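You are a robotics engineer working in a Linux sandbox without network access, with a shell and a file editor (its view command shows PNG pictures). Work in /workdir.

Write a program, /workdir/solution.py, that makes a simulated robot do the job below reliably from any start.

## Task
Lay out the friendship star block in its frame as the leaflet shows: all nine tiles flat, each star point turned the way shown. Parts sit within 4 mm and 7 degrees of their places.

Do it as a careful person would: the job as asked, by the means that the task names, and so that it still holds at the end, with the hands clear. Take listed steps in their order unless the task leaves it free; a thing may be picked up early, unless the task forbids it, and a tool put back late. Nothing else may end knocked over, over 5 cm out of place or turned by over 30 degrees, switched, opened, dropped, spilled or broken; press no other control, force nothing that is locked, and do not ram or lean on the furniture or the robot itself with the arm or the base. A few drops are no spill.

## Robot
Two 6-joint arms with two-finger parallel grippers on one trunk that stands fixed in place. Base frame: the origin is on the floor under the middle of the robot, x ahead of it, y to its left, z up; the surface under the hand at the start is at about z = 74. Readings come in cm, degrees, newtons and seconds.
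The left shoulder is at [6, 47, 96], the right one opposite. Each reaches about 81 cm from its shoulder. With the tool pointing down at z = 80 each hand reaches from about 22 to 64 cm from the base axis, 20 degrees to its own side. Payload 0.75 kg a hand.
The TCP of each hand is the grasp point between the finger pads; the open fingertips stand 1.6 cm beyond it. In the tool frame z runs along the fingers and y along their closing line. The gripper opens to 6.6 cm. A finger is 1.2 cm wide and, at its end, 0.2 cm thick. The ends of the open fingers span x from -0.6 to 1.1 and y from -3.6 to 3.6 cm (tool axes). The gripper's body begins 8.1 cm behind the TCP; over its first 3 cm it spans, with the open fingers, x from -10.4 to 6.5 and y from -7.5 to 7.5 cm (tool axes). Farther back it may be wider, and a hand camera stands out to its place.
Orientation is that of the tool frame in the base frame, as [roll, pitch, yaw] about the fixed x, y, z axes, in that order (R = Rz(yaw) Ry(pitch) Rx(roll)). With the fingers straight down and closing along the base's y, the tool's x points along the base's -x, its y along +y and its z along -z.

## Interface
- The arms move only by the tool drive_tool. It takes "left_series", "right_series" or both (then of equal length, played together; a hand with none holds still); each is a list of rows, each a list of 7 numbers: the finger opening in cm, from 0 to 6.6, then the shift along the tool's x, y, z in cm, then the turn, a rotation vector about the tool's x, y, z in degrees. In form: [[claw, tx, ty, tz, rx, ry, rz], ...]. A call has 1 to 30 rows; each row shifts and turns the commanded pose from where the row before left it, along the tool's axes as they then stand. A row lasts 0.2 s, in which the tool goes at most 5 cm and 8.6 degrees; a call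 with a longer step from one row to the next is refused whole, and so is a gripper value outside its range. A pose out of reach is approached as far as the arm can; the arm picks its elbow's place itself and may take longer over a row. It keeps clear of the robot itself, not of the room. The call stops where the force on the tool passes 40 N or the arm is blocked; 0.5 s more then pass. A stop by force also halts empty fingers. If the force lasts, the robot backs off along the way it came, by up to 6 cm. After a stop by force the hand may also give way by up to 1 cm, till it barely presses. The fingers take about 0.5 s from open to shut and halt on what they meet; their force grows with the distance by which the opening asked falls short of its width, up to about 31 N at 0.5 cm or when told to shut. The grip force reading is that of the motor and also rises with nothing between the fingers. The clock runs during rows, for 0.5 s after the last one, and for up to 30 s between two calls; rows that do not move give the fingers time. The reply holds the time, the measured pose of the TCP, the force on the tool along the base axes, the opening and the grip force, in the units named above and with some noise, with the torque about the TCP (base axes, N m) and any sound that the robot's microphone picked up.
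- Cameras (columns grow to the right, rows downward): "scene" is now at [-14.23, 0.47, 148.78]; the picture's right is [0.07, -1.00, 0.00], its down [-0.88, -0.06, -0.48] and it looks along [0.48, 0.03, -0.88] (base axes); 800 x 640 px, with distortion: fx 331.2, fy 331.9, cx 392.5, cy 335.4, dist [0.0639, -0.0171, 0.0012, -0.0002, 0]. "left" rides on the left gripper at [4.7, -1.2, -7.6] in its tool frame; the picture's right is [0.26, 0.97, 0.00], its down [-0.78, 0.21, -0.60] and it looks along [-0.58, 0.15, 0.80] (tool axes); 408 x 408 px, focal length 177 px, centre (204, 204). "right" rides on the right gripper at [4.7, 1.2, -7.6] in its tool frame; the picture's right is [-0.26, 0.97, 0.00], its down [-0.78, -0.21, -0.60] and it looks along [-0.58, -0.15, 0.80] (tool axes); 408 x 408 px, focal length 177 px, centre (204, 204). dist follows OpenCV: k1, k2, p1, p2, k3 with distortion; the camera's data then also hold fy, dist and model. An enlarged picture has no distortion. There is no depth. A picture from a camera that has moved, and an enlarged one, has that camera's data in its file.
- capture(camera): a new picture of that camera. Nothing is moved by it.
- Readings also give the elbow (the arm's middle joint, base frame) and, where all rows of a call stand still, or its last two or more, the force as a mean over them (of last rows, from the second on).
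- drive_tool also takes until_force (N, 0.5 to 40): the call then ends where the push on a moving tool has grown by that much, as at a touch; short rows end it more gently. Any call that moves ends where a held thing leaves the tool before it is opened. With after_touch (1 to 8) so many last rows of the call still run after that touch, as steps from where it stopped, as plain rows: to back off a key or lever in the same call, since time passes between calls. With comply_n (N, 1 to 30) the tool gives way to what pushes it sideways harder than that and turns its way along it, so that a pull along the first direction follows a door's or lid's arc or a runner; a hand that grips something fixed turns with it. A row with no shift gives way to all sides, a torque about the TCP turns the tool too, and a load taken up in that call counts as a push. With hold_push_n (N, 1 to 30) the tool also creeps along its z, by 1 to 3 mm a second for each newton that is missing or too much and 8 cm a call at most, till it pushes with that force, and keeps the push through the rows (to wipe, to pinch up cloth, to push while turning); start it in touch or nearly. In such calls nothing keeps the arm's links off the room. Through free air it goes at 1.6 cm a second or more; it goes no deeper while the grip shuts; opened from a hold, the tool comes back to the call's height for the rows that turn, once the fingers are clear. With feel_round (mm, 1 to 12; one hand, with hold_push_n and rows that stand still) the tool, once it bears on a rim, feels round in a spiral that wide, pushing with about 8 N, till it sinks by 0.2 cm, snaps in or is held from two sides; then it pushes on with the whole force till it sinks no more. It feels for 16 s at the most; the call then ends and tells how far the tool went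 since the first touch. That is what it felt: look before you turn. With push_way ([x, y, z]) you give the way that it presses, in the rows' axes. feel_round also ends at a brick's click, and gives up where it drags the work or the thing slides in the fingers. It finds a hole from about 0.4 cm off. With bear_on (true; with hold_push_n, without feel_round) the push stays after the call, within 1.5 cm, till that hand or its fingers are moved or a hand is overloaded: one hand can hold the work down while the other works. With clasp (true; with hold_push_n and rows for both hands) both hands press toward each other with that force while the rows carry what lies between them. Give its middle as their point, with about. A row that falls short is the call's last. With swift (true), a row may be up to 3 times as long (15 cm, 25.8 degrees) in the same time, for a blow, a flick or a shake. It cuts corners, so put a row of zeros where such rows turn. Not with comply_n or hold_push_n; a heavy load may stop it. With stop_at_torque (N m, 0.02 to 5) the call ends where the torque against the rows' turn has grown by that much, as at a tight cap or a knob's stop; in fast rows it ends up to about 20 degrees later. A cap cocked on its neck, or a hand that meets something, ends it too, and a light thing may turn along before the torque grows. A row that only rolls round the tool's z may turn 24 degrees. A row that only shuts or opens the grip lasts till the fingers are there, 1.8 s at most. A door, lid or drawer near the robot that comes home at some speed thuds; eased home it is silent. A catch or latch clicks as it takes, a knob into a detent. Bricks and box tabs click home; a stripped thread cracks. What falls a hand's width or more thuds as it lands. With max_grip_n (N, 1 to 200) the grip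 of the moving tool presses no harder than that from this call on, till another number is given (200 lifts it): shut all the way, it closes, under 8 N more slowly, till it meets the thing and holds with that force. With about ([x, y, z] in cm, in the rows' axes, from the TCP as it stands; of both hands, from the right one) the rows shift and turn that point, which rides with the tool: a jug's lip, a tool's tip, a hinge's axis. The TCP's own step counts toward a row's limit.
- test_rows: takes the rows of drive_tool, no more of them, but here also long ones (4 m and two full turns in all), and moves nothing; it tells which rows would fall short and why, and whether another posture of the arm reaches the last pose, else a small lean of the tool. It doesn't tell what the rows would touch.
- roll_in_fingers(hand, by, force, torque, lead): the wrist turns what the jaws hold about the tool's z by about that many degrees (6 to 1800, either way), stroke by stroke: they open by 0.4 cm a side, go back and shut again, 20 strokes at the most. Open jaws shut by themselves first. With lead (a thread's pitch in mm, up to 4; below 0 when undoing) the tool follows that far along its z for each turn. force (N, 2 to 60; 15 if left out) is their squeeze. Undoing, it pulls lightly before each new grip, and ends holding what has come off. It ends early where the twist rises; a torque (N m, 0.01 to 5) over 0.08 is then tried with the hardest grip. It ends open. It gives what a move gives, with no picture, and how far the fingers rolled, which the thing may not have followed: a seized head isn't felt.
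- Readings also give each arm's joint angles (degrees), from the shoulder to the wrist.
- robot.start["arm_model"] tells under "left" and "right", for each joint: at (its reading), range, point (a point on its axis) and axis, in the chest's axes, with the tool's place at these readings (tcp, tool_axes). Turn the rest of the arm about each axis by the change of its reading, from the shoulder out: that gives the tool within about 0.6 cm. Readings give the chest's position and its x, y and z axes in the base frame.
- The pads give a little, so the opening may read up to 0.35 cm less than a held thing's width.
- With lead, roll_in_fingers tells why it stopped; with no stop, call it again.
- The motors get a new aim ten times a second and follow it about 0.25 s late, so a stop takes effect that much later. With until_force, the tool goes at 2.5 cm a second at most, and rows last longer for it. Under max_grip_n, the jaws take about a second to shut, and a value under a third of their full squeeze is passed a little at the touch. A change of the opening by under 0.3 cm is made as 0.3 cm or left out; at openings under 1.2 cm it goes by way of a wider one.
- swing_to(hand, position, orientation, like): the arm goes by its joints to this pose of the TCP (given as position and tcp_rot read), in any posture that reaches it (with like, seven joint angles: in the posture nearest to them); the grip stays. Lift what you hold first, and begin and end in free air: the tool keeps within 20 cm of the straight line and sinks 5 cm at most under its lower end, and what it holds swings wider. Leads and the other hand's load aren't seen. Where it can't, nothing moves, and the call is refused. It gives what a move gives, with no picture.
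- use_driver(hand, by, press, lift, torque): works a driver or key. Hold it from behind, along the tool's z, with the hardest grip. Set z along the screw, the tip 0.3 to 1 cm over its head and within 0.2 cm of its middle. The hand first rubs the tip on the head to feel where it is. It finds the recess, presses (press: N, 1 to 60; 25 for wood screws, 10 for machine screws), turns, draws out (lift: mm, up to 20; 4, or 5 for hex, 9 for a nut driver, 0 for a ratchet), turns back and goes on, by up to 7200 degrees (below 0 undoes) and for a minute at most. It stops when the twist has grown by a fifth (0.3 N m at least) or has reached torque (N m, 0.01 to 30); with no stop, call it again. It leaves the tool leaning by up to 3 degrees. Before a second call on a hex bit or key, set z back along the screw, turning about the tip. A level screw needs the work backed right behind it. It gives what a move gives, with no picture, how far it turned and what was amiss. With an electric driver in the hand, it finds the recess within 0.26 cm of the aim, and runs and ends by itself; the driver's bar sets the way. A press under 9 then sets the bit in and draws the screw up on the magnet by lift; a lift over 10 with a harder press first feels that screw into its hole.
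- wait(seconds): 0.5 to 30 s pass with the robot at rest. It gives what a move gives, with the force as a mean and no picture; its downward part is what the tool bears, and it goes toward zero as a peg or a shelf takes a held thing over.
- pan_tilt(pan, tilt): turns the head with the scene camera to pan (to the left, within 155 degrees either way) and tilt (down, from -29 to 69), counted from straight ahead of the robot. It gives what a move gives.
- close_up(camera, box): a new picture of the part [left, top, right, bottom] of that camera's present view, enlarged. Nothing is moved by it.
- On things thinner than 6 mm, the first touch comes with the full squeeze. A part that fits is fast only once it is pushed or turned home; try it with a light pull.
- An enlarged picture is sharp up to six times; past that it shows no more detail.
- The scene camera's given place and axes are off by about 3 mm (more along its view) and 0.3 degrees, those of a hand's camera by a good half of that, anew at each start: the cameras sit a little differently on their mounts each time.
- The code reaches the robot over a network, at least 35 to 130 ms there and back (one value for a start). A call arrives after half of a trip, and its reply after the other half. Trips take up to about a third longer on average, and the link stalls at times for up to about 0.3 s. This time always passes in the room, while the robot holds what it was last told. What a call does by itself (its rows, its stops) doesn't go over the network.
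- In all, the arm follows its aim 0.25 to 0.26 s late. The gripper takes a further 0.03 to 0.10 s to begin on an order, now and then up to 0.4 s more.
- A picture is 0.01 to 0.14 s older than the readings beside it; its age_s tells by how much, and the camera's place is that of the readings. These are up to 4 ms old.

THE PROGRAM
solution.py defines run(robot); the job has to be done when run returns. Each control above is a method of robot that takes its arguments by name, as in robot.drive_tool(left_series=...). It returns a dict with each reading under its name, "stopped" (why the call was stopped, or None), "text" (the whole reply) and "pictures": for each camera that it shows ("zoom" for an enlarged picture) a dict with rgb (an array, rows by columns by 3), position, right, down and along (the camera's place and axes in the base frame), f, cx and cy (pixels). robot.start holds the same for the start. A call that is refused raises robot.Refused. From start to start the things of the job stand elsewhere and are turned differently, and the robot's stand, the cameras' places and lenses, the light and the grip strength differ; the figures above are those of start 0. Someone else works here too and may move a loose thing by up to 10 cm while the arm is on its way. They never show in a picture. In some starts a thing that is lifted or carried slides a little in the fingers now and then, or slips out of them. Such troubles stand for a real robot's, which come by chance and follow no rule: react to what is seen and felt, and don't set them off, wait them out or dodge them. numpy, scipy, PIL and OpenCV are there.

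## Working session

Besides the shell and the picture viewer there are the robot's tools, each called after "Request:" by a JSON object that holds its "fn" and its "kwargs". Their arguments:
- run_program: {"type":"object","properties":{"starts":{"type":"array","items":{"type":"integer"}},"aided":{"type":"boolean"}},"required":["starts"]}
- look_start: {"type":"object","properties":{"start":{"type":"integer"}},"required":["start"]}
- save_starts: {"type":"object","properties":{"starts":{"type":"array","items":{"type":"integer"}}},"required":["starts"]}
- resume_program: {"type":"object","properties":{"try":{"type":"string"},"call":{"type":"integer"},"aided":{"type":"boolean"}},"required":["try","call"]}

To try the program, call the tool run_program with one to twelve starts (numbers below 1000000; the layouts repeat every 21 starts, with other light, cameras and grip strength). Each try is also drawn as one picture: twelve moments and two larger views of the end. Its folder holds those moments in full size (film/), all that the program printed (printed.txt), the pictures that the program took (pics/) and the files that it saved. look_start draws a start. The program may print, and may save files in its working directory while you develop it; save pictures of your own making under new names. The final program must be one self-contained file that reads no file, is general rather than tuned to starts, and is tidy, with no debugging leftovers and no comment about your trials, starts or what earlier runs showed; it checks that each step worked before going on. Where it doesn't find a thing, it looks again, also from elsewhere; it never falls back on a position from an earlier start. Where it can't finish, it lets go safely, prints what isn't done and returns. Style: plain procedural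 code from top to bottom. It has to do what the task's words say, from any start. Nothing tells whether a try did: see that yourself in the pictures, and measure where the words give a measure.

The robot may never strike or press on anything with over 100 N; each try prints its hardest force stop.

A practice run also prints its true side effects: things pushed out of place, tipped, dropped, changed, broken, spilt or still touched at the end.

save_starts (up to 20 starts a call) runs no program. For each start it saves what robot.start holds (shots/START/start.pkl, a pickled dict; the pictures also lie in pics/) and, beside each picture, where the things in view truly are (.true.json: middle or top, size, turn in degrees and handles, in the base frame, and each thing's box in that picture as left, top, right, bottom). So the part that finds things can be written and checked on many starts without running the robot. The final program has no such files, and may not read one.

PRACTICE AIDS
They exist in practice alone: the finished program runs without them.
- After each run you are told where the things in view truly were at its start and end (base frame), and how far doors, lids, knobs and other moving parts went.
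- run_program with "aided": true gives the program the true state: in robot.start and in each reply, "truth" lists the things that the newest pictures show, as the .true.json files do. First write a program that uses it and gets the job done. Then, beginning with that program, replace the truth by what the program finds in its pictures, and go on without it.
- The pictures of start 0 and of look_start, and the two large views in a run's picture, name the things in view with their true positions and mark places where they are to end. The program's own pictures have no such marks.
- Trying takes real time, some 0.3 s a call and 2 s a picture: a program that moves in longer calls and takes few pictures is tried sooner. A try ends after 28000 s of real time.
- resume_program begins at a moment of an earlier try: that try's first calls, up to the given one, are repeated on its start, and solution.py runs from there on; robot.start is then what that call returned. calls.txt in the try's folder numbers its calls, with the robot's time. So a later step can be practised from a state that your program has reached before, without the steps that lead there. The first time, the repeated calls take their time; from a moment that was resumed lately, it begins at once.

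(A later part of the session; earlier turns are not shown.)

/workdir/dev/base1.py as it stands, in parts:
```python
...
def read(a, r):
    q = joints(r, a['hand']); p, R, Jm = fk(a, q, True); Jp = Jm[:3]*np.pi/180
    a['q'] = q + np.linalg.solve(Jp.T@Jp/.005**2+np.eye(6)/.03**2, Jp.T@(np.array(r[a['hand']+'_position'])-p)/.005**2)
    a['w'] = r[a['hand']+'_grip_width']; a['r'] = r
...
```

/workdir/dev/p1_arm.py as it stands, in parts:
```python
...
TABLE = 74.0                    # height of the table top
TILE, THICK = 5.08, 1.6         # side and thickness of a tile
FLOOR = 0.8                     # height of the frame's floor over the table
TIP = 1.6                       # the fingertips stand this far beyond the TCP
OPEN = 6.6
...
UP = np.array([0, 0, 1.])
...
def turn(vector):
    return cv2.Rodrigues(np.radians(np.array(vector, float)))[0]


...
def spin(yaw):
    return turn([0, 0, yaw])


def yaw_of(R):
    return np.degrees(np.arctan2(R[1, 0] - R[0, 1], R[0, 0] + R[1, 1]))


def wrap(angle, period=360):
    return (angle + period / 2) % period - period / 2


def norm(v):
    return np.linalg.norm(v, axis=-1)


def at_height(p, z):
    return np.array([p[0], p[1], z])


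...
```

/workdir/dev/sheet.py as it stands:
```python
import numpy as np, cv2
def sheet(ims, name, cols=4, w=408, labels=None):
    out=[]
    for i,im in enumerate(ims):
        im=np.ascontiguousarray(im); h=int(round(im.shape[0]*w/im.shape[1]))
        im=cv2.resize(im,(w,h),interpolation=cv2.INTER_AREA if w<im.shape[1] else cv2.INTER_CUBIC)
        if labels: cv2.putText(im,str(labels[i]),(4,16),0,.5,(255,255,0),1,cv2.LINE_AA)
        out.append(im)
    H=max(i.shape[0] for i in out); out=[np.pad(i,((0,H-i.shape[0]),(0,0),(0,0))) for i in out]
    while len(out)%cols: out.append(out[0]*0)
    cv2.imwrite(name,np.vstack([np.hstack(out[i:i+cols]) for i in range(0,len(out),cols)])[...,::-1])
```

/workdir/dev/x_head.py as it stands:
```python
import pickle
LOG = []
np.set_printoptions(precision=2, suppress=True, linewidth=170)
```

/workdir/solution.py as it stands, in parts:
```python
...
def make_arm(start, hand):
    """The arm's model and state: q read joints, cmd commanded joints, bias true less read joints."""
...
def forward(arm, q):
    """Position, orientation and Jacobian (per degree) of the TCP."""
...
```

```bash
cd /workdir && cat > dev/t4.py <<'E'
import pickle,sys,numpy as np,cv2
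sys.path.insert(0,'.');sys.path.insert(0,'dev')
from solution import *
from sheet import sheet
ims=[];M=[]
for s in range(20):
    st=pickle.load(open(f'shots/{s}/start.pkl','rb')); p=st['pictures']['right']; a=make_arm(st,'right')
    t,R,_=forward(a,a['q']); M.append(np.r_[R.T@(p['position']-t),(R.T@np.array([p['right'],p['down'],p['along']]).T).ravel()])
    ims.append(p['rgb']/np.percentile(p['rgb'],70))
M=np.array(M); print(M.mean(0).round(4),M.std(0).round(4),p['f'],p['cx'],p['cy'],p.keys())
c=M.mean(0)[:3]; Rc=M.mean(0)[3:].reshape(3,3)
def pr(X): d=(np.array(X,float)-c)@Rc; return 177.2*d[...,:2]/d[...,2:]+[p['cx'],p['cy']]
med=np.clip(np.median(ims,0)**.6*200,0,255).astype(np.uint8)
L=pickle.load(open('runs/009_start3/log.pkl','rb')); im2=[e for e in L if e[0]=='hand'][0][3]['pictures']['right' if 0 else 'left']['rgb'][:,::-1]
im2=np.clip((im2/np.percentile(im2,80))**.6*200,0,255).astype(np.uint8)
out=[]
for im,w in((med,6.6),(im2,2.0)):
    z=4; o=np.array([100,110]); v=cv2.resize(im[110:290,100:310],None,fx=z,fy=z,interpolation=cv2.INTER_CUBIC)
    for sg in(1,-1):
        for X,col in(([.6,0,1.6],(255,0,0)),([-.6,0,1.6],(0,255,0)),([.6,.2,1.6],(255,255,0)),([1.1,0,0],(255,0,255)),([-.6,0,0],(0,255,255)),([-.6,0,-2],(0,255,255))):
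            u=(pr([X[0],sg*(w/2+X[1]),X[2]])-o+.5)*z; cv2.circle(v,tuple(u.astype(int)),3,col,-1)
    out.append(v)
sheet(out,'tmp/a.png',2,780)
E
python dev/t4.py
```

```text
[ 4.74  1.24 -7.59 -0.26 -0.78 -0.58  0.97 -0.21 -0.15  0.   -0.6   0.8 ] [0.08 0.08 0.01 0.   0.   0.   0.   0.   0.   0.   0.   0.  ] 177.2 204.0 204.0 dict_keys(['position', 'right', 'down', 'along', 'f', 'cx', 'cy', 'age_s', 'rgb'])
```

View /workdir/tmp/a.png

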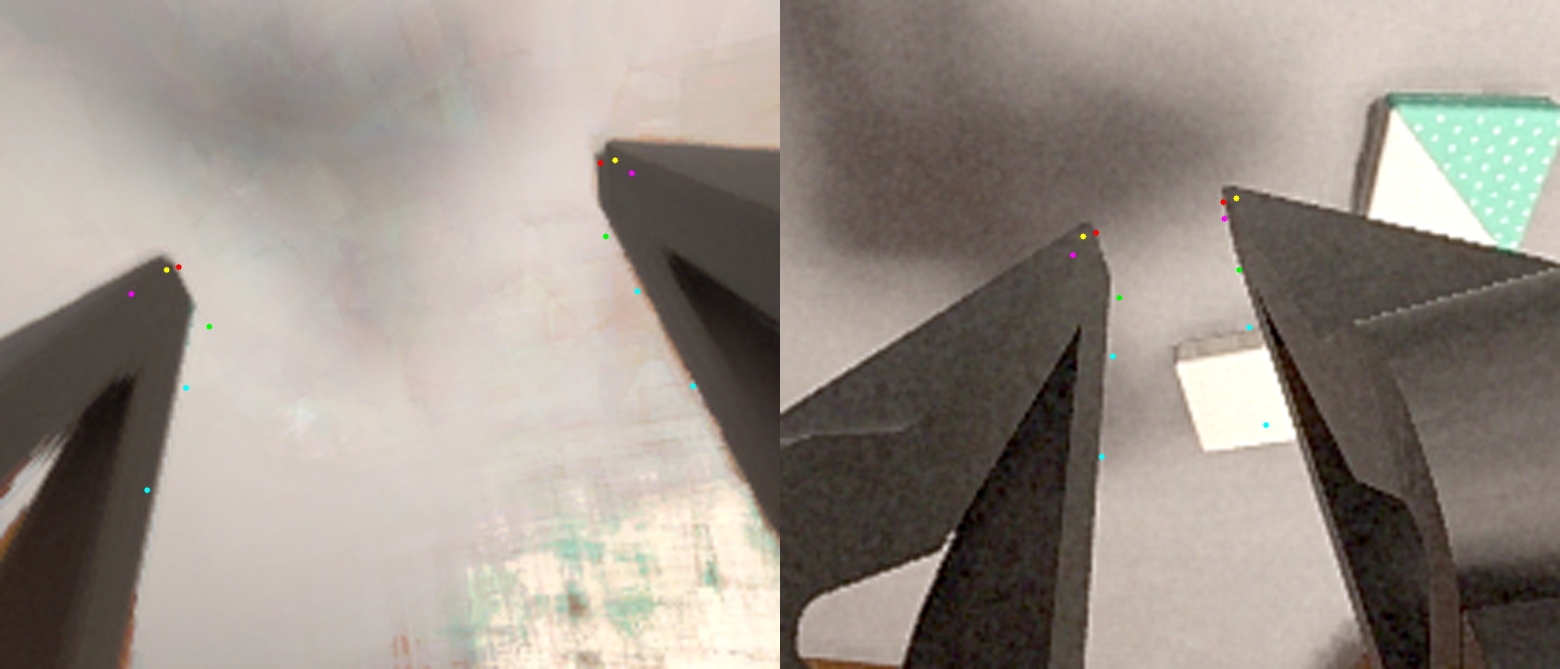

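```bash
cd /workdir && cat > dev/p2_see.py <<'E'


# ---------------------------------------------------------------- pictures

def make_view(picture):
    """A picture with its camera, as maps that are high on tiles, on wood and on green."""
    red, green, blue = cv2.split(np.log(cv2.GaussianBlur(picture['rgb'].astype(np.float32), (0, 0), .7) + 10))
    left, _, right = np.linalg.svd(np.array([picture['right'], picture['down'], picture['along']]).T)
    pose = np.array(picture['position'], float), left @ right
    return dict(f=picture['f'], middle=np.array([picture['cx'], picture['cy']]) - PIXEL0, camera=lambda x: pose,
                cov=np.eye(6), tile=2 * green - red, wood=red - (green + blue) / 2, green=green - red,
                dark=-green, seen=np.ones_like(red), rgb=picture['rgb'])


def project(view, camera, points):
    d = (points - camera[0]) @ camera[1]
    return view['middle'] + view['f'] * d[..., :2] / np.maximum(d[..., 2:], 1e-3)


def sample(image, pixels, outside='nearest'):
    return map_coordinates(image, [pixels[..., 1], pixels[..., 0]], order=1, mode=outside)


def moved(pose, x):
    return pose[0] + x[:3], turn(x[3:6]) @ pose[1]


def square(half, z, count):
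    """Points along the four sides of a square, with their outward normals; half and z may differ by side."""
    along = np.linspace(-.85, .85, count)[:, None]
    sides = [(spin(90 * k), h, height) for k, (h, height) in enumerate(np.broadcast(half, z * np.ones(4)))]
    return (np.vstack([R[:, 0] * h + R[:, 1] * h * along + height * UP for R, h, height in sides]),
            np.repeat([R[:, 0] for R, _, _ in sides], count, 0))


def tile_edges(eye):
    """The rounded border of a tile's top; a tile's origin is the middle of its top."""
    return square(TILE / 2 - ROUND, -ROUND, 16)


def frame_edges(eye, inner=False):
    """The outline of the frame's rim as seen from the eye; the frame's origin is on the table."""
    profile = np.array([[INNER, FLOOR], [INNER, 1.28], [INNER + .32, 1.6]] if inner else
                       [[OUTER, 0], [OUTER, 1.33], [OUTER - .27, 1.6]])
    sign = -1 if inner else 1
    across = np.array([[eye[0]], [eye[1]], [-eye[0]], [-eye[1]]])
    half, z = profile[np.argmax(sign * (profile[:, 0] - across) / (eye[2] - profile[:, 1]), 1)].T
    points, normals = square(half, z, 40)
    return points, sign * normals


def find_squares(view, feature, middle, extent, half, yaws, count=1):
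    """The best matching level squares that stand out in a map, as (score, pose), by their four edges."""
    cell = .12 if half < 5 else .3
    xs, ys = (np.arange(-e - 1.5 * half, e + 1.5 * half, cell) for e in extent)
    grid = np.stack(np.broadcast_arrays(xs[:, None], ys, 0), -1) + middle
    pixels = project(view, view['camera'](np.zeros(6)), grid)
    gx, gy = np.gradient(cv2.GaussianBlur(sample(view[feature], pixels), (0, 0), 1.2))
    seen = cv2.erode(sample(view['seen'], pixels, 'constant'), np.ones((3, 3)))
    size = int(1.5 * half / cell)
    kx, ky = np.mgrid[-size:size + 1, -size:size + 1] * cell
    best, best_yaw = np.zeros_like(gx), np.zeros_like(gx)
    for yaw in yaws:
        score = 0
        for k in range(4):
            nx, ny = (float(v) for v in spin(yaw + 90 * k)[:2, 0])
            edge = np.tanh(np.maximum(-gx * nx - gy * ny - abs(gx * ny - gy * nx), 0) / .02)
            line = np.maximum(1 - abs(kx * nx + ky * ny - half) / cell, 0) * (abs(kx * ny - ky * nx) < .85 * half)
            score += cv2.filter2D(edge * seen + .3 * (1 - seen), -1, line / line.sum() / 4)
        best_yaw[score > best] = yaw
        best = np.maximum(best, score)
    best *= (abs(xs[:, None]) <= extent[0]) & (abs(ys) <= extent[1])
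    found = []
    while len(found) < count and best.max() > .25:
        i = np.unravel_index(best.argmax(), best.shape)
        found.append((best[i], (grid[i], spin(best_yaw[i]))))
        best[norm(grid - grid[i]) < 1.3 * half] = 0
    return found


def fit(view, feature, edges, pose, spread, radii):
    """Fit a thing's pose (within its spread) and the camera's six unknowns to the edges in a picture.

    Returns the pose, the camera's unknowns, their covariance and the share of each side that was matched."""
    def eye(x):
        (c, Rc), (p, R) = view['camera'](x[6:]), moved(pose, x)
        return R.T @ (c - p), R.T @ Rc

    prior = np.diag(np.r_[np.array(spread, float) ** -2, np.zeros(6)])
    prior[6:, 6:] = np.linalg.inv(view['cov'])
    x = np.zeros(12)
    for radius in radii:
        camera = eye(x)
        points, normals = edges(camera[0])
        pixels = project(view, camera, points)
        along = project(view, camera, points + .01 * np.cross(UP, normals)) - pixels
        along /= norm(along)[:, None] + 1e-12
        across = along[:, ::-1] * [1, -1]
        across *= np.sign(((project(view, camera, points + .01 * normals) - pixels) * across).sum(1))[:, None]
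        steps = np.arange(-radius - 1, radius + 1.1, .5)
        scan = pixels[:, None] + steps[:, None] * across[:, None]
        profile = np.mean([sample(view[feature], scan + k * along[:, None]) for k in (-1.5, 0, 1.5)], 0)
        seen = sample(view['seen'], scan, 'constant') > .99
        fall = -np.gradient(profile, .5, axis=1) * seen
        peak = (fall[:, 1:-1] >= np.maximum(fall[:, :-2], fall[:, 2:])) & seen[:, :-2] & seen[:, 2:]
        i = np.argmax(fall[:, 1:-1] * peak * np.exp(-(steps[1:-1] / radius) ** 2), 1) + 1
        a, b, c = (fall[np.arange(len(i)), i + k] for k in (-1, 0, 1))
        hits = pixels + across * (steps[i] + .25 * np.clip((a - c) / np.minimum(a - 2 * b + c, -1e-9), -2, 2))[:, None]
        good = peak[np.arange(len(i)), i - 1] & (b > .012)

        def misses(x):
            return ((project(view, eye(x), points) - hits) * across).sum(1) * good

        J = np.array([misses(x + d) - misses(x) for d in 1e-3 * np.eye(12)]).T * 1e3
        error, x0 = misses(x), x
        for _ in range(5):
            miss = error + J @ (x - x0)
            weight = 1 / (1 + (miss / (.4 * radius)) ** 2) ** 2
            information = prior + J.T @ (J * weight[:, None])
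            x = x - np.linalg.solve(information, J.T @ (weight * miss) + prior @ x)
    matched = (good & (abs(miss) < .8)).reshape(4, -1).sum(1)
    shares = matched / np.maximum(seen[:, len(steps) // 2].reshape(4, -1).sum(1), 6)
    view['dbg'] = hits[good], miss[good], project(view, eye(x), points)  # DEV
    return moved(pose, x), x[6:], np.linalg.inv(information)[6:, 6:], shares


def green_sides(view, pose):
    """Which of the four triangles of a tile's top, one at each side, are green."""
    points = square(1.6, 0, 9)[0].reshape(4, 9, 3)[:, 2:-2] @ pose[1].T + pose[0]
    return np.median(sample(view['green'], project(view, view['camera'](np.zeros(6)), points)), 1) > .25


def name_tile(view, pose):
    """A tile's kind and pose; a star point's pose is turned so that its green corner lies at +x, +y."""
    green = green_sides(view, pose)
    for k in range(4):
        if np.roll(green, -k).tolist() == [True, True, False, False]:
            return dict(kind='point', pose=(pose[0], pose[1] @ spin(90 * k)))
    return dict(kind={0: 'corner', 4: 'centre'}.get(green.sum()), pose=pose)


def zoom(robot, scene, points):
    """An enlarged view of the scene camera that holds the points."""
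    pixels = project(scene, scene['camera'](0), np.array(points, float))
    size = np.array(scene['seen'].shape[::-1])
    half = size * min(max(np.ptp(pixels, axis=0) / size), 1) / 2
    middle = np.clip((pixels.max(0) + pixels.min(0)) / 2, half, size - half)
    box = np.r_[middle - half, middle + half].round().astype(int).tolist()
    picture = robot.close_up(camera='scene', box=box)['pictures']['zoom']
    LOG.append(('zoom', picture))  # DEV
    return make_view(picture)


def star_twist(view):
    """+1 if the points of the leaflet's star lean anticlockwise, -1 if clockwise, None if no star is seen."""
    mask = cv2.morphologyEx((view['green'] > .15).astype(np.uint8), cv2.MORPH_CLOSE, np.ones((3, 3)))
    count, labels, stats, _ = cv2.connectedComponentsWithStats(mask)
    scores = {1: 0, -1: 0}
    for label in np.flatnonzero(stats[1:, cv2.CC_STAT_AREA] > 300) + 1:
        points = np.argwhere(labels == label)
        points = points - points.mean(0)
        x, y = .553 * np.linalg.solve(np.linalg.cholesky(np.cov(points.T)), points.T)
        area = len(points) * .553 ** 2 / np.sqrt(np.linalg.det(np.cov(points.T)))
        for twist in scores:
            for angle in np.radians(np.arange(0, 90, 2)):
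                z = (x + 1j * twist * y) * np.exp(1j * angle)
                z = np.abs(z) * np.exp(1j * wrap(np.angle(z), np.pi / 2))
                both = area * np.mean((z.imag < .5) & (z.imag > z.real - 1))
                scores[twist] = max(scores[twist], both / (area + 3 - both))
    twist = max(scores, key=scores.get)
    print('star', scores)  # DEV
    return twist if scores[twist] > max(.75, scores[-twist] + .04) else None
E
python - <<'E'
s=open('/workdir/dev/p1_arm.py').read()
s=s.replace("TIP = 1.6 ","OUTER, INNER = 10.6, 7.78       # half the frame's outer and inner side\nROUND = .06                     # how far the middle of a tile's rounded edge is set in\nPIXEL0 = .5\nTIP = 1.6 ")
open('/workdir/dev/p1_arm.py','w').write(s)
E
cat dev/p1_arm.py dev/x_head.py dev/p2_see.py > dev/lib.py
cat > dev/t5.py <<'E'
import sys,time; sys.path.insert(0,'dev')
from lib import *
from sheet import sheet
for s in range(10):
    L=pickle.load(open(f'runs/009_start{s}/log.pkl','rb'))
    r=[e[1] for e in L if e[0]=='table'][0]; v=make_view(r['pictures']['zoom']); T=[e[1] for e in L if e[0]=='scene'][0]['truth']
    t0=time.time()
    (sc,pose),=find_squares(v,'wood',np.array([50,-3,75.]),(26,40),OUTER,range(-45,45,2))
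    pose,_,_,sh=fit(v,'wood',frame_edges,(at_height(pose[0],TABLE),pose[1]),[1,1,.01,.01,.01,3],(6,4,2,2))
    f=[t for t in T if 'frame' in t['name']][0]; off=(pose[0]-f['centre'])[:2]
    print(s,'frame %.2f'%sc,sh,off,'%.1f'%wrap(yaw_of(pose[1])-f['yaw'],90),'t %.1f'%(time.time()-t0),end=' ')
    F=find_squares(v,'tile',np.array([49,-3,75.55]),(27,55),TILE/2-ROUND,range(-45,45,5),12)
    print('t %.1f'%(time.time()-t0),np.array([f[0] for f in F]))
    E=[]
    for sc,pose in F:
        pose,_,_,sh=fit(v,'tile',tile_edges,(at_height(pose[0],75.6),pose[1]),[1,1,.01,10,10,5],(3,2,1.5,1.5))
        n=name_tile(v,pose); t=min(T,key=lambda t:norm(t['centre']-pose[0]))
        if norm(t['centre']-pose[0])>3: print('   false',pose[0],sh); continue
        assert n['kind'] in t['name'],(n,t)
        E.append([*((pose[0]-t['centre'])[:2]-off),wrap(yaw_of(pose[1])-t['yaw'],90),*pose[1][:2,2]*57,sh.min(),sh.mean()])
        if n['kind']=='point' and s==0: print(wrap(yaw_of(n['pose'][1])-t['yaw']))
    E=np.array(E); print('  ',len(E),E.mean(0),E.std(0),E[:,-2:].min(0))
    print(star_twist(make_view([e[1] for e in L if e[0]=='leaflet'][0]['pictures']['zoom'])))
E
python dev/t5.py | sed 's/np.float64//g'
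```

```text
0 frame 1.00 [0. 0. 1. 1.] [-0.83 -0.52] -0.1 t 0.8 t 2.6 [1.   1.   1.   1.   1.   1.   1.   1.   0.99 0.66 0.54 0.52]
-179.6570634921036
179.96768094667607
179.56418019374672
-179.8115646041988
   false [72.91 -4.06 75.6 ] [0.38 0.94 1.   0.31]
   false [73.07 -0.66 75.6 ] [0.38 0.81 1.   0.12]
   false [73.14 10.38 75.6 ] [0.31 1.   1.   0.25]
   9 [-0.4  -0.19 -0.09 -0.89  0.09  1.    1.  ] [0.19 0.27 0.33 0.49 0.49 0.   0.  ] [1. 1.]
star {1: (0.9735325364540669), -1: (0.8574622986245986)}
1
1 frame 1.00 [1. 0. 0. 1.] [-0.87  0.48] -0.5 t 0.9 t 2.6 [1.   1.   1.   1.   1.   1.   1.   1.   0.99 0.64 0.55 0.52]
   false [71.97 -4.94 75.6 ] [0.44 0.94 1.   0.  ]
   false [71.91 -1.54 75.6 ] [0.38 0.88 1.   0.25]
   false [ 76.19 -24.15  75.6 ] [0.38 1.   0.62 0.94]
   9 [-0.01 -0.13  0.45 -1.   -0.89  0.98  0.99] [0.18 0.28 1.1  0.52 0.94 0.06 0.01] [0.81 0.95]
star {1: (0.9667319450210504), -1: (0.8580216952386742)}
1
2 frame 1.00 [0.   1.   1.   0.95] [ 0.38 -0.18] 0.4 t 0.8 t 2.6 [1.   1.   1.   1.   1.   1.   1.   1.   1.   0.64 0.54 0.53]
   false [73.99 11.12 75.6 ] [0.38 0.88 1.   0.  ]
   false [41.19 -5.2  75.6 ] [0.25 1.   1.   0.  ]
   false [74.17 14.54 75.6 ] [0.44 0.81 1.   0.  ]
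   9 [-0.41  0.04  0.03 -1.76 -0.29  1.    1.  ] [0.05 0.04 0.39 0.31 0.71 0.   0.  ] [1. 1.]
star {1: (0.9665581499401031), -1: (0.8594504622918279)}
1
3 frame 1.00 [0. 1. 1. 1.] [0.34 0.24] -0.3 t 0.9 t 2.7 [1.   1.   1.   1.   1.   1.   1.   1.   0.99 0.67 0.52 0.52]
   false [74.77  0.8  75.6 ] [0.38 0.94 1.   0.25]
   false [74.9   4.25 75.6 ] [0.38 0.81 1.   0.12]
   false [52.44  1.06 75.6 ] [1.   1.   0.06 0.25]
   9 [-0.38 -0.03  0.29 -2.98 -0.28  1.    1.  ] [0.06 0.05 0.71 0.37 1.81 0.   0.  ] [1. 1.]
star {1: (0.9787425541475616), -1: (0.858557012479753)}
1
4 frame 1.00 [0.   1.   1.   0.72] [0.32 0.49] 0.3 t 0.9 t 2.7 [1.   1.   1.   1.   1.   1.   1.   1.   1.   0.67 0.54 0.54]
   false [73.  -2.1 75.6] [0.25 0.94 1.   0.25]
   false [73.1   1.32 75.6 ] [0.38 0.88 1.   0.  ]
   false [50.18 -6.65 75.6 ] [0.   0.25 1.   1.  ]
   9 [-0.37 -0.04  0.26 -1.47  0.43  1.    1.  ] [0.19 0.15 0.56 0.26 1.02 0.   0.  ] [1. 1.]
star {1: (0.9750165113379845), -1: (0.8576350930869778)}
1
5 frame 1.00 [0. 0. 1. 1.] [-0.32  0.1 ] 0.3 t 0.9 t 2.8 [1.   1.   1.   1.   1.   1.   1.   1.   1.   0.63 0.53 0.52]
   false [72.87  5.74 75.6 ] [0.44 0.88 1.   0.12]
   false [73.04  9.09 75.6 ] [0.44 0.88 1.   0.25]
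   false [60.28  5.57 75.6 ] [1.   1.   0.31 0.  ]
   9 [-0.58 -0.16  0.06 -1.01 -0.06  1.    1.  ] [0.15 0.3  0.34 0.52 0.48 0.   0.  ] [1. 1.]
star {1: (0.9764056748111127), -1: (0.8566208406097435)}
1
6 frame 1.00 [0.   0.38 1.   0.88] [-0.05  0.32] -0.0 t 0.9 t 2.7 [1.   1.   1.   1.   1.   1.   1.   1.   0.99 0.66 0.56 0.54]
   false [73.95  0.8  75.6 ] [0.31 0.94 1.   0.06]
   false [ 53.22 -11.05  75.6 ] [0.44 0.19 1.   1.  ]
   false [74.1   4.28 75.6 ] [0.44 0.81 1.   0.12]
   9 [-0.42 -0.13  0.23 -1.51 -0.14  1.    1.  ] [0.11 0.13 0.63 0.39 0.56 0.   0.  ] [1. 1.]
star {1: (0.966641599604231), -1: (0.8536911337775067)}
1
7 frame 1.00 [0. 1. 1. 1.] [0.33 0.03] 0.2 t 1.0 t 2.8 [1.   1.   1.   1.   1.   1.   1.   1.   1.   0.63 0.54 0.52]
   false [74.78  0.74 75.6 ] [0.44 0.88 1.   0.25]
   false [75.01  4.22 75.6 ] [0.44 0.81 1.   0.12]
   false [ 40.46 -12.31  75.6 ] [1.   0.   0.06 1.  ]
   9 [-0.32  0.02 -0.   -3.16  0.64  0.97  0.99] [0.17 0.07 0.91 0.78 1.22 0.08 0.02] [0.75 0.94]
star {1: (0.9708920138187351), -1: (0.8550428963283024)}
1
8 frame 1.00 [0.12 1.   1.   1.  ] [ 0.88 -0.6 ] 0.3 t 1.0 t 2.9 [1.   1.   1.   1.   1.   1.   1.   1.   0.99 0.63 0.53 0.52]
   false [73.24 -6.26 75.6 ] [0.44 0.94 1.   0.12]
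   false [73.27 -2.83 75.6 ] [0.38 0.81 1.   0.12]
   false [72.97  8.38 75.6 ] [0.19 1.   1.   0.12]
   9 [-0.19  0.01 -0.52 -2.24  0.6   0.98  0.99] [0.1  0.06 0.52 0.39 1.16 0.06 0.01] [0.81 0.95]
star {1: (0.9640438732448025), -1: (0.8587819281811696)}
1
9 frame 1.00 [1. 1. 0. 0.] [-0.14  0.58] 0.1 t 0.9 t 2.7 [1.   1.   1.   1.   1.   1.   1.   1.   0.97 0.67 0.54 0.53]
   false [74.34  1.29 75.6 ] [0.31 0.94 1.   0.  ]
   false [74.55  4.65 75.6 ] [0.56 0.81 1.   0.44]
   false [47.73  4.46 75.6 ] [1.   1.   0.12 0.44]
   9 [-0.    0.19 -0.06 -1.91 -0.16  1.    1.  ] [0.13 0.17 0.79 0.46 1.17 0.   0.  ] [1. 1.]
star {1: (0.9712871401992756), -1: (0.8561867702772692)}
1
```

```bash
cd /workdir && python - <<'E'
s=open('/workdir/dev/p2_see.py').read()
old=s[s.index("def make_view"):s.index("def project")]
new='''def make_view(picture):
    """A picture with its camera, as maps that are high on tiles, on wood, on green and on dark things."""
    red, green, blue = cv2.split(cv2.GaussianBlur(picture['rgb'].astype(np.float32), (0, 0), .7) + 10)
    left, _, right = np.linalg.svd(np.array([picture['right'], picture['down'], picture['along']]).T)
    pose = np.array(picture['position'], float), left @ right
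    return dict(f=picture['f'], middle=np.array([picture['cx'], picture['cy']]) - PIXEL0, camera=lambda x: pose,
                cov=np.eye(6), seen=np.ones_like(red), level=green, tile=green + np.maximum(green - red, 0) / 2,
                wood=red * red / np.sqrt(green * blue) / np.sqrt(green * blue), green=np.log(green / red), dark=-blue, rgb=picture['rgb'])


'''
s=s.replace(old,new)
s=s.replace("np.gradient(cv2.GaussianBlur(sample(view[feature], pixels), (0, 0), 1.2))","np.gradient(cv2.GaussianBlur(np.log(sample(view[feature], pixels)), (0, 0), 1.2))")
s=s.replace("(b > .012)","(b > .012 * sample(view['level'], hits))")
s=s.replace("wood=red * red / np.sqrt(green * blue) / np.sqrt(green * blue)","wood=red / np.sqrt(green * blue)")
open('/workdir/dev/p2_see.py','w').write(s)
E
cat dev/p1_arm.py dev/x_head.py dev/p2_see.py > dev/lib.py
sed -i "s/fit(v,'wood'/fit(v,'dark'/; /print('   false'/s/print.*; continue/continue/; /star_twist/d; /n\['kind'\]=='point'/d" dev/t5.py
sed -i "s/print('t %.1f'%(time.time()-t0),np.array(\[f\[0\] for f in F\]))/print(np.array([f[0] for f in F])[8:10],end='')/" dev/t5.py
python dev/t5.py | sed 's/np.float64//g'
cat > dev/t6.py <<'E'
import sys,time; sys.path.insert(0,'dev')
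from lib import *
from sheet import sheet
out=[]
for s in (1,3):
    L=pickle.load(open(f'runs/008_start{s}/log.pkl','rb'))
    r=[e[1] for e in L if e[0]=='scenezoom'][0]; v=make_view(r['pictures']['zoom']); T=r['truth']
    f=[t for t in T if 'frame' in t['name']][0]
    (sc,pose),=find_squares(v,'wood',at_height(f['centre'],75.),(3,3),OUTER,range(-45,45,2))
    pose,_,_,sh=fit(v,'dark',frame_edges,(at_height(pose[0],TABLE),pose[1]),[1,1,.01,.01,.01,3],(10,6,3,2))
    im=v['rgb'].copy()
    def dr():
        for u in v['dbg'][2]: cv2.circle(im,tuple((u*16).astype(int)),12,(255,0,0),-1,cv2.LINE_AA,4)
    dr(); off=(pose[0]-f['centre'])[:2]; print(s,sh,off)
    for sc,pose in find_squares(v,'tile',at_height(f['centre'],76.35),(13,13),TILE/2-ROUND,range(-45,45,5),5):
        pose,_,_,sh=fit(v,'tile',tile_edges,(at_height(pose[0],76.4),pose[1]),[1,1,.01,10,10,5],(12,8,5,3,2,2))
        t=min(T,key=lambda t:norm(t['centre']-pose[0])); print('%.2f'%sc,sh,(pose[0]-t['centre'])[:2]-off,pose[1][:2,2]*57,t['centre'][2],t['tilt'],name_tile(v,pose)['kind'],t['name'])
        if sh.mean()>.7: dr()
    out.append(im)
sheet(out,'tmp/a.png',2,780)
E
python dev/t6.py
```

```text
0 frame 1.00 [0.   0.97 1.   1.  ] [-0.95 -0.66] -0.2 t 1.0 [1.   0.66]   9 [-0.25 -0.06  0.11  0.57 -0.31  0.99  1.  ] [0.19 0.27 0.37 0.46 0.91 0.04 0.01] [0.88 0.97]
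1 frame 1.00 [0. 1. 1. 1.] [-0.45  0.28] -0.6 t 1.0 [1.   0.62]   9 [-0.42  0.1   0.14  0.01 -0.54  0.97  0.99] [0.17 0.26 0.62 0.34 0.91 0.08 0.02] [0.75 0.94]
2 frame 1.00 [1. 1. 1. 1.] [ 0.2  -0.17] 0.5 t 1.0 [1.   0.63]   9 [-0.22  0.04  0.12 -0.65 -0.23  1.    1.  ] [0.05 0.04 0.66 0.29 0.88 0.   0.  ] [1. 1.]
3 frame 1.00 [1. 1. 1. 1.] [0.13 0.23] -0.3 t 0.9 [1.   0.66]   9 [-0.15 -0.02  0.04 -1.39  0.07  1.    1.  ] [0.05 0.06 0.47 0.34 0.62 0.   0.  ] [1. 1.]
4 frame 1.00 [0.62 1.   1.   1.  ] [0.14 0.51] 0.3 t 0.9 [1.   0.67]   9 [-0.18 -0.06  0.08 -0.47  0.71  1.    1.  ] [0.19 0.15 0.55 0.4  0.54 0.   0.  ] [1. 1.]
5 frame 1.00 [0. 0. 1. 1.] [-0.51  0.01] 0.3 t 0.9 [1.   0.63]   9 [-0.38 -0.07  0.24  0.43 -0.09  0.99  1.  ] [0.15 0.3  0.47 0.58 0.84 0.02 0.  ] [0.94 0.98]
6 frame 1.00 [0. 1. 1. 1.] [-0.23  0.29] 0.2 t 0.9 [1.   0.66]   9 [-0.22 -0.09  0.25  0.12 -0.16  1.    1.  ] [0.12 0.13 0.58 0.43 0.88 0.   0.  ] [1. 1.]
7 frame 1.00 [1. 1. 1. 1.] [0.13 0.04] 0.2 t 0.9 [1.   0.63]   9 [-0.09  0.01  0.14 -1.44  0.21  1.    1.  ] [0.17 0.07 0.31 0.4  0.47 0.   0.  ] [1. 1.]
8 frame 1.00 [1. 1. 1. 1.] [ 0.77 -0.58] 0.3 t 0.9 [1.   0.63]   9 [-0.06 -0.02 -0.38 -1.13  0.65  1.    1.  ] [0.1  0.09 0.41 0.54 0.73 0.   0.  ] [1. 1.]
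9 frame 1.00 [0. 1. 1. 1.] [0.25 0.72] 0.0 t 0.8 [0.99 0.66]   9 [-0.37  0.05  0.   -0.18 -0.52  1.    1.  ] [0.14 0.17 0.47 0.44 0.51 0.   0.  ] [1. 1.]
1 [0.   0.05 1.   1.  ] [-0.51  0.42]
1.00 [1. 1. 1. 1.] [-0.22 -0.04] [-1.13 -0.11] 75.6 0 corner corner tile
1.00 [1. 1. 1. 1.] [-0.26  0.04] [-1.02  0.02] 75.6 0 point star point tile
0.99 [1.   0.88 1.   0.25] [ 0.29 -0.33] [ -6.39 -14.41] 76.3 17 point star point tile
0.53 [0.31 0.   1.   1.  ] [-10.17  -4.89] [-3.3   1.01] 74.8 0 corner block frame
0.53 [0.94 0.   0.   1.  ] [-4.84 -4.02] [3.42 5.87] 74.8 0 corner block frame
3 [1.   0.72 0.85 0.45] [0.06 0.28]
1.00 [1.   0.69 1.   0.38] [ 0.31 -0.18] [ -2.72 -11.36] 76.1 13 point star point tile
0.97 [1.   0.81 1.   0.31] [-0.07 -0.31] [-1.57 -5.17] 75.6 0 point star point tile
0.94 [1.   0.38 1.   0.44] [0.48 0.1 ] [-5.83 16.44] 76.4 20 corner corner tile
0.52 [0.44 1.   1.   0.  ] [-6.96 -1.63] [-9.94  1.29] 76.1 13 corner star point tile
0.51 [0.94 0.   0.   1.  ] [-3.56 -4.99] [-3.35  5.92] 74.8 0 corner block frame
```

View /workdir/tmp/a.png

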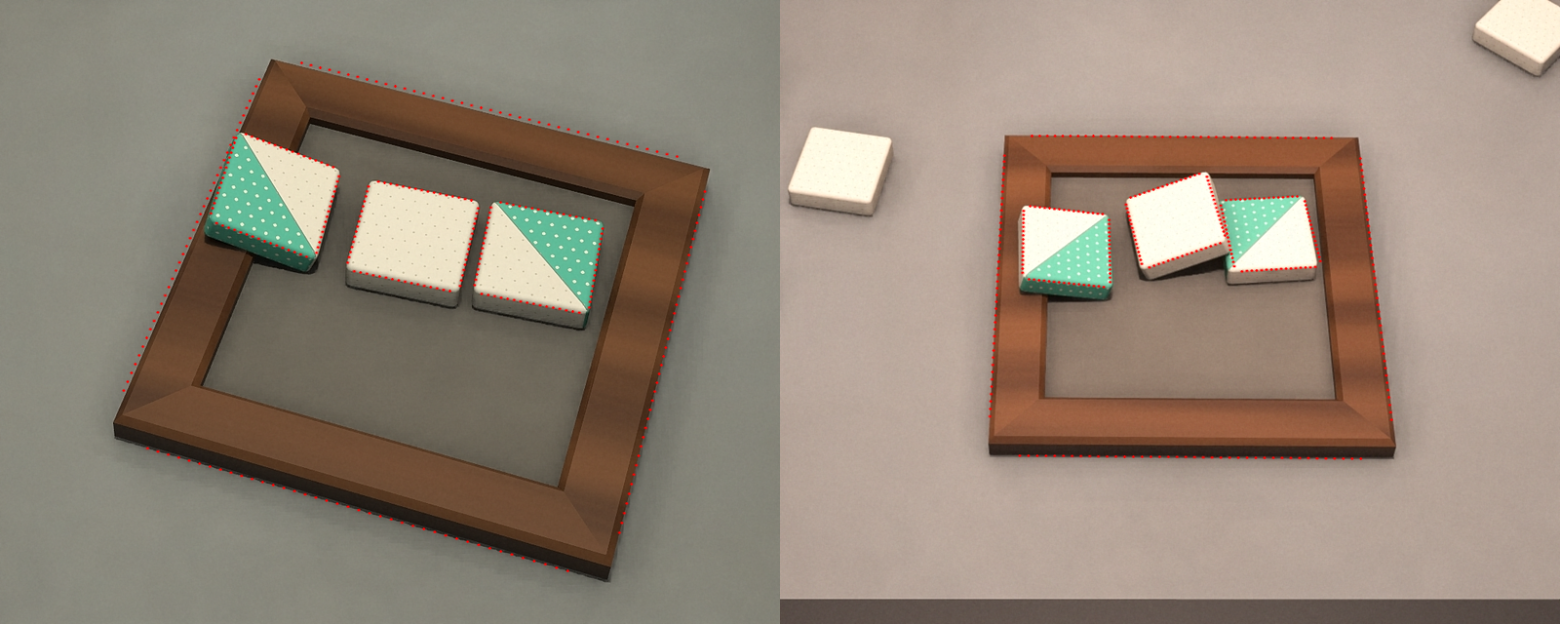

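```bash
cd /workdir && cat > dev/t7.py <<'E'
import sys; sys.path.insert(0,'dev')
from lib import *
from scipy.optimize import least_squares
# rough 2-D lines in the right camera (pixels)
lines=[((141,174),(105,193),1),((148,187),(136,255),-1),((255,145),(300,147),-1),((251,161),(285,225),1)]
D=[]
for s in range(20):
  st=pickle.load(open(f'shots/{s}/start.pkl','rb'))
  for h in('right','left'):
    p=st['pictures'][h]; a=make_arm(st,h); v=make_view(p); t,R,_=forward(a,a['q']); c,Rc=v['camera'](0)
    mount=(R.T@(c-t),R.T@Rc); im=v['level']; H=[]
    if h=='left': im=im[:,::-1]; mount=(mount[0]*[1,-1,1],np.diag([1,-1,1])@mount[1]@np.diag([-1,1,1]))
    for A,B,sg in lines:
        A=np.array(A,float)+[.0,0];B=np.array(B,float); d=(B-A)/norm(B-A); n=np.array([-d[1],d[0]])*sg
        P=A+np.linspace(.12,.9,14)[:,None]*(B-A); ss=np.arange(-9,9,.25)
        pr=sample(im,P[:,None]+ss[:,None]*n); g=np.gradient(pr,axis=1); 
        H.append((P+ss[g.argmax(1)][:,None]*n,g.max(1)))
    D.append((s,h,mount,H,v))
print(np.array([np.median([d[3][k][1].mean() for d in D]) for k in range(4)]))
M0=(np.mean([d[2][0] for d in D],0),D[0][2][1]); print(M0[0],np.std([d[2][0] for d in D],0))
def res(shape,off,d,nom):
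    out=[]
    c,R=(M0 if nom else d[2])
    for k,(H,g) in enumerate(d[3]):
        sg=-1 if k<2 else 1; a=shape[:4] if k%2==0 else shape[4:]
        X=np.array([[a[0],sg*(3.3+a[1]),1.6],[a[2],sg*(3.3+a[3]),-1.4]])
        u=project(d[4],(c+off,R),X); t=(u[1]-u[0])/norm(u[1]-u[0]); out.append((H-u[0])@[-t[1],t[0]])
    return np.concatenate(out)
for nom in(1,0):
    shape=np.array([.75,.2,1.2,1.2,-.15,0,-.7,0]); offs=np.zeros((40,3))
    for it in range(4):
        shape=least_squares(lambda x:np.concatenate([res(x,o,d,nom) for o,d in zip(offs,D)]),shape,loss='soft_l1').x
        offs=np.array([least_squares(lambda o:res(shape,o,d,nom),np.zeros(3),loss='cauchy',f_scale=.4).x for d in D]); offs-=np.median(offs,0)
    print(nom,shape.round(3).tolist(),offs.std(0),np.median([np.median(abs(res(shape,o,d,nom))) for o,d in zip(offs,D)]))
    print(offs[:20].T)
E
python dev/t7.py
```

```text
[12.   13.13 11.31 10.96]
[ 4.72  1.25 -7.57] [0.07 0.07 0.02]
1 [0.819, 0.191, 1.28, 2.107, 0.075, -0.124, -1.001, 0.164] [0.12 0.09 0.16] 0.19697197610949502
[[ 0.    0.19 -0.05  0.08 -0.05 -0.27  0.17  0.06  0.09 -0.06 -0.04  0.07 -0.11  0.05 -0.   -0.07 -0.19  0.04 -0.07 -0.06]
 [ 0.1   0.09  0.18  0.14 -0.1   0.06  0.02 -0.06 -0.1  -0.01 -0.1   0.01 -0.02 -0.14 -0.12 -0.11 -0.04  0.07 -0.04  0.18]
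 [ 0.   -0.36  0.39 -0.05  0.16  0.03 -0.01  0.05  0.02 -0.   -0.04  0.01 -0.12 -0.08  0.   -0.28  0.13 -0.09  0.18  0.11]]
0 [0.845, 0.091, 1.304, 1.985, 0.069, -0.123, -0.992, 0.156] [0.16 0.12 0.27] 0.24183488742044193
[[-0.08  0.24 -0.11  0.14 -0.   -0.32  0.04  0.03 -0.04 -0.09 -0.11  0.04 -0.2   0.1  -0.12 -0.02 -0.09  0.07 -0.13 -0.1 ]
 [ 0.17  0.05  0.22  0.09 -0.18  0.09 -0.   -0.13 -0.19 -0.08 -0.18 -0.05  0.06 -0.2  -0.08 -0.16 -0.    0.13 -0.12  0.12]
 [ 0.02 -0.35  0.42 -0.06  0.18  0.02 -0.01  0.04  0.03 -0.01 -0.02 -0.02 -0.09 -0.05  0.02 -0.28  0.16 -0.1   0.2   0.09]]
```

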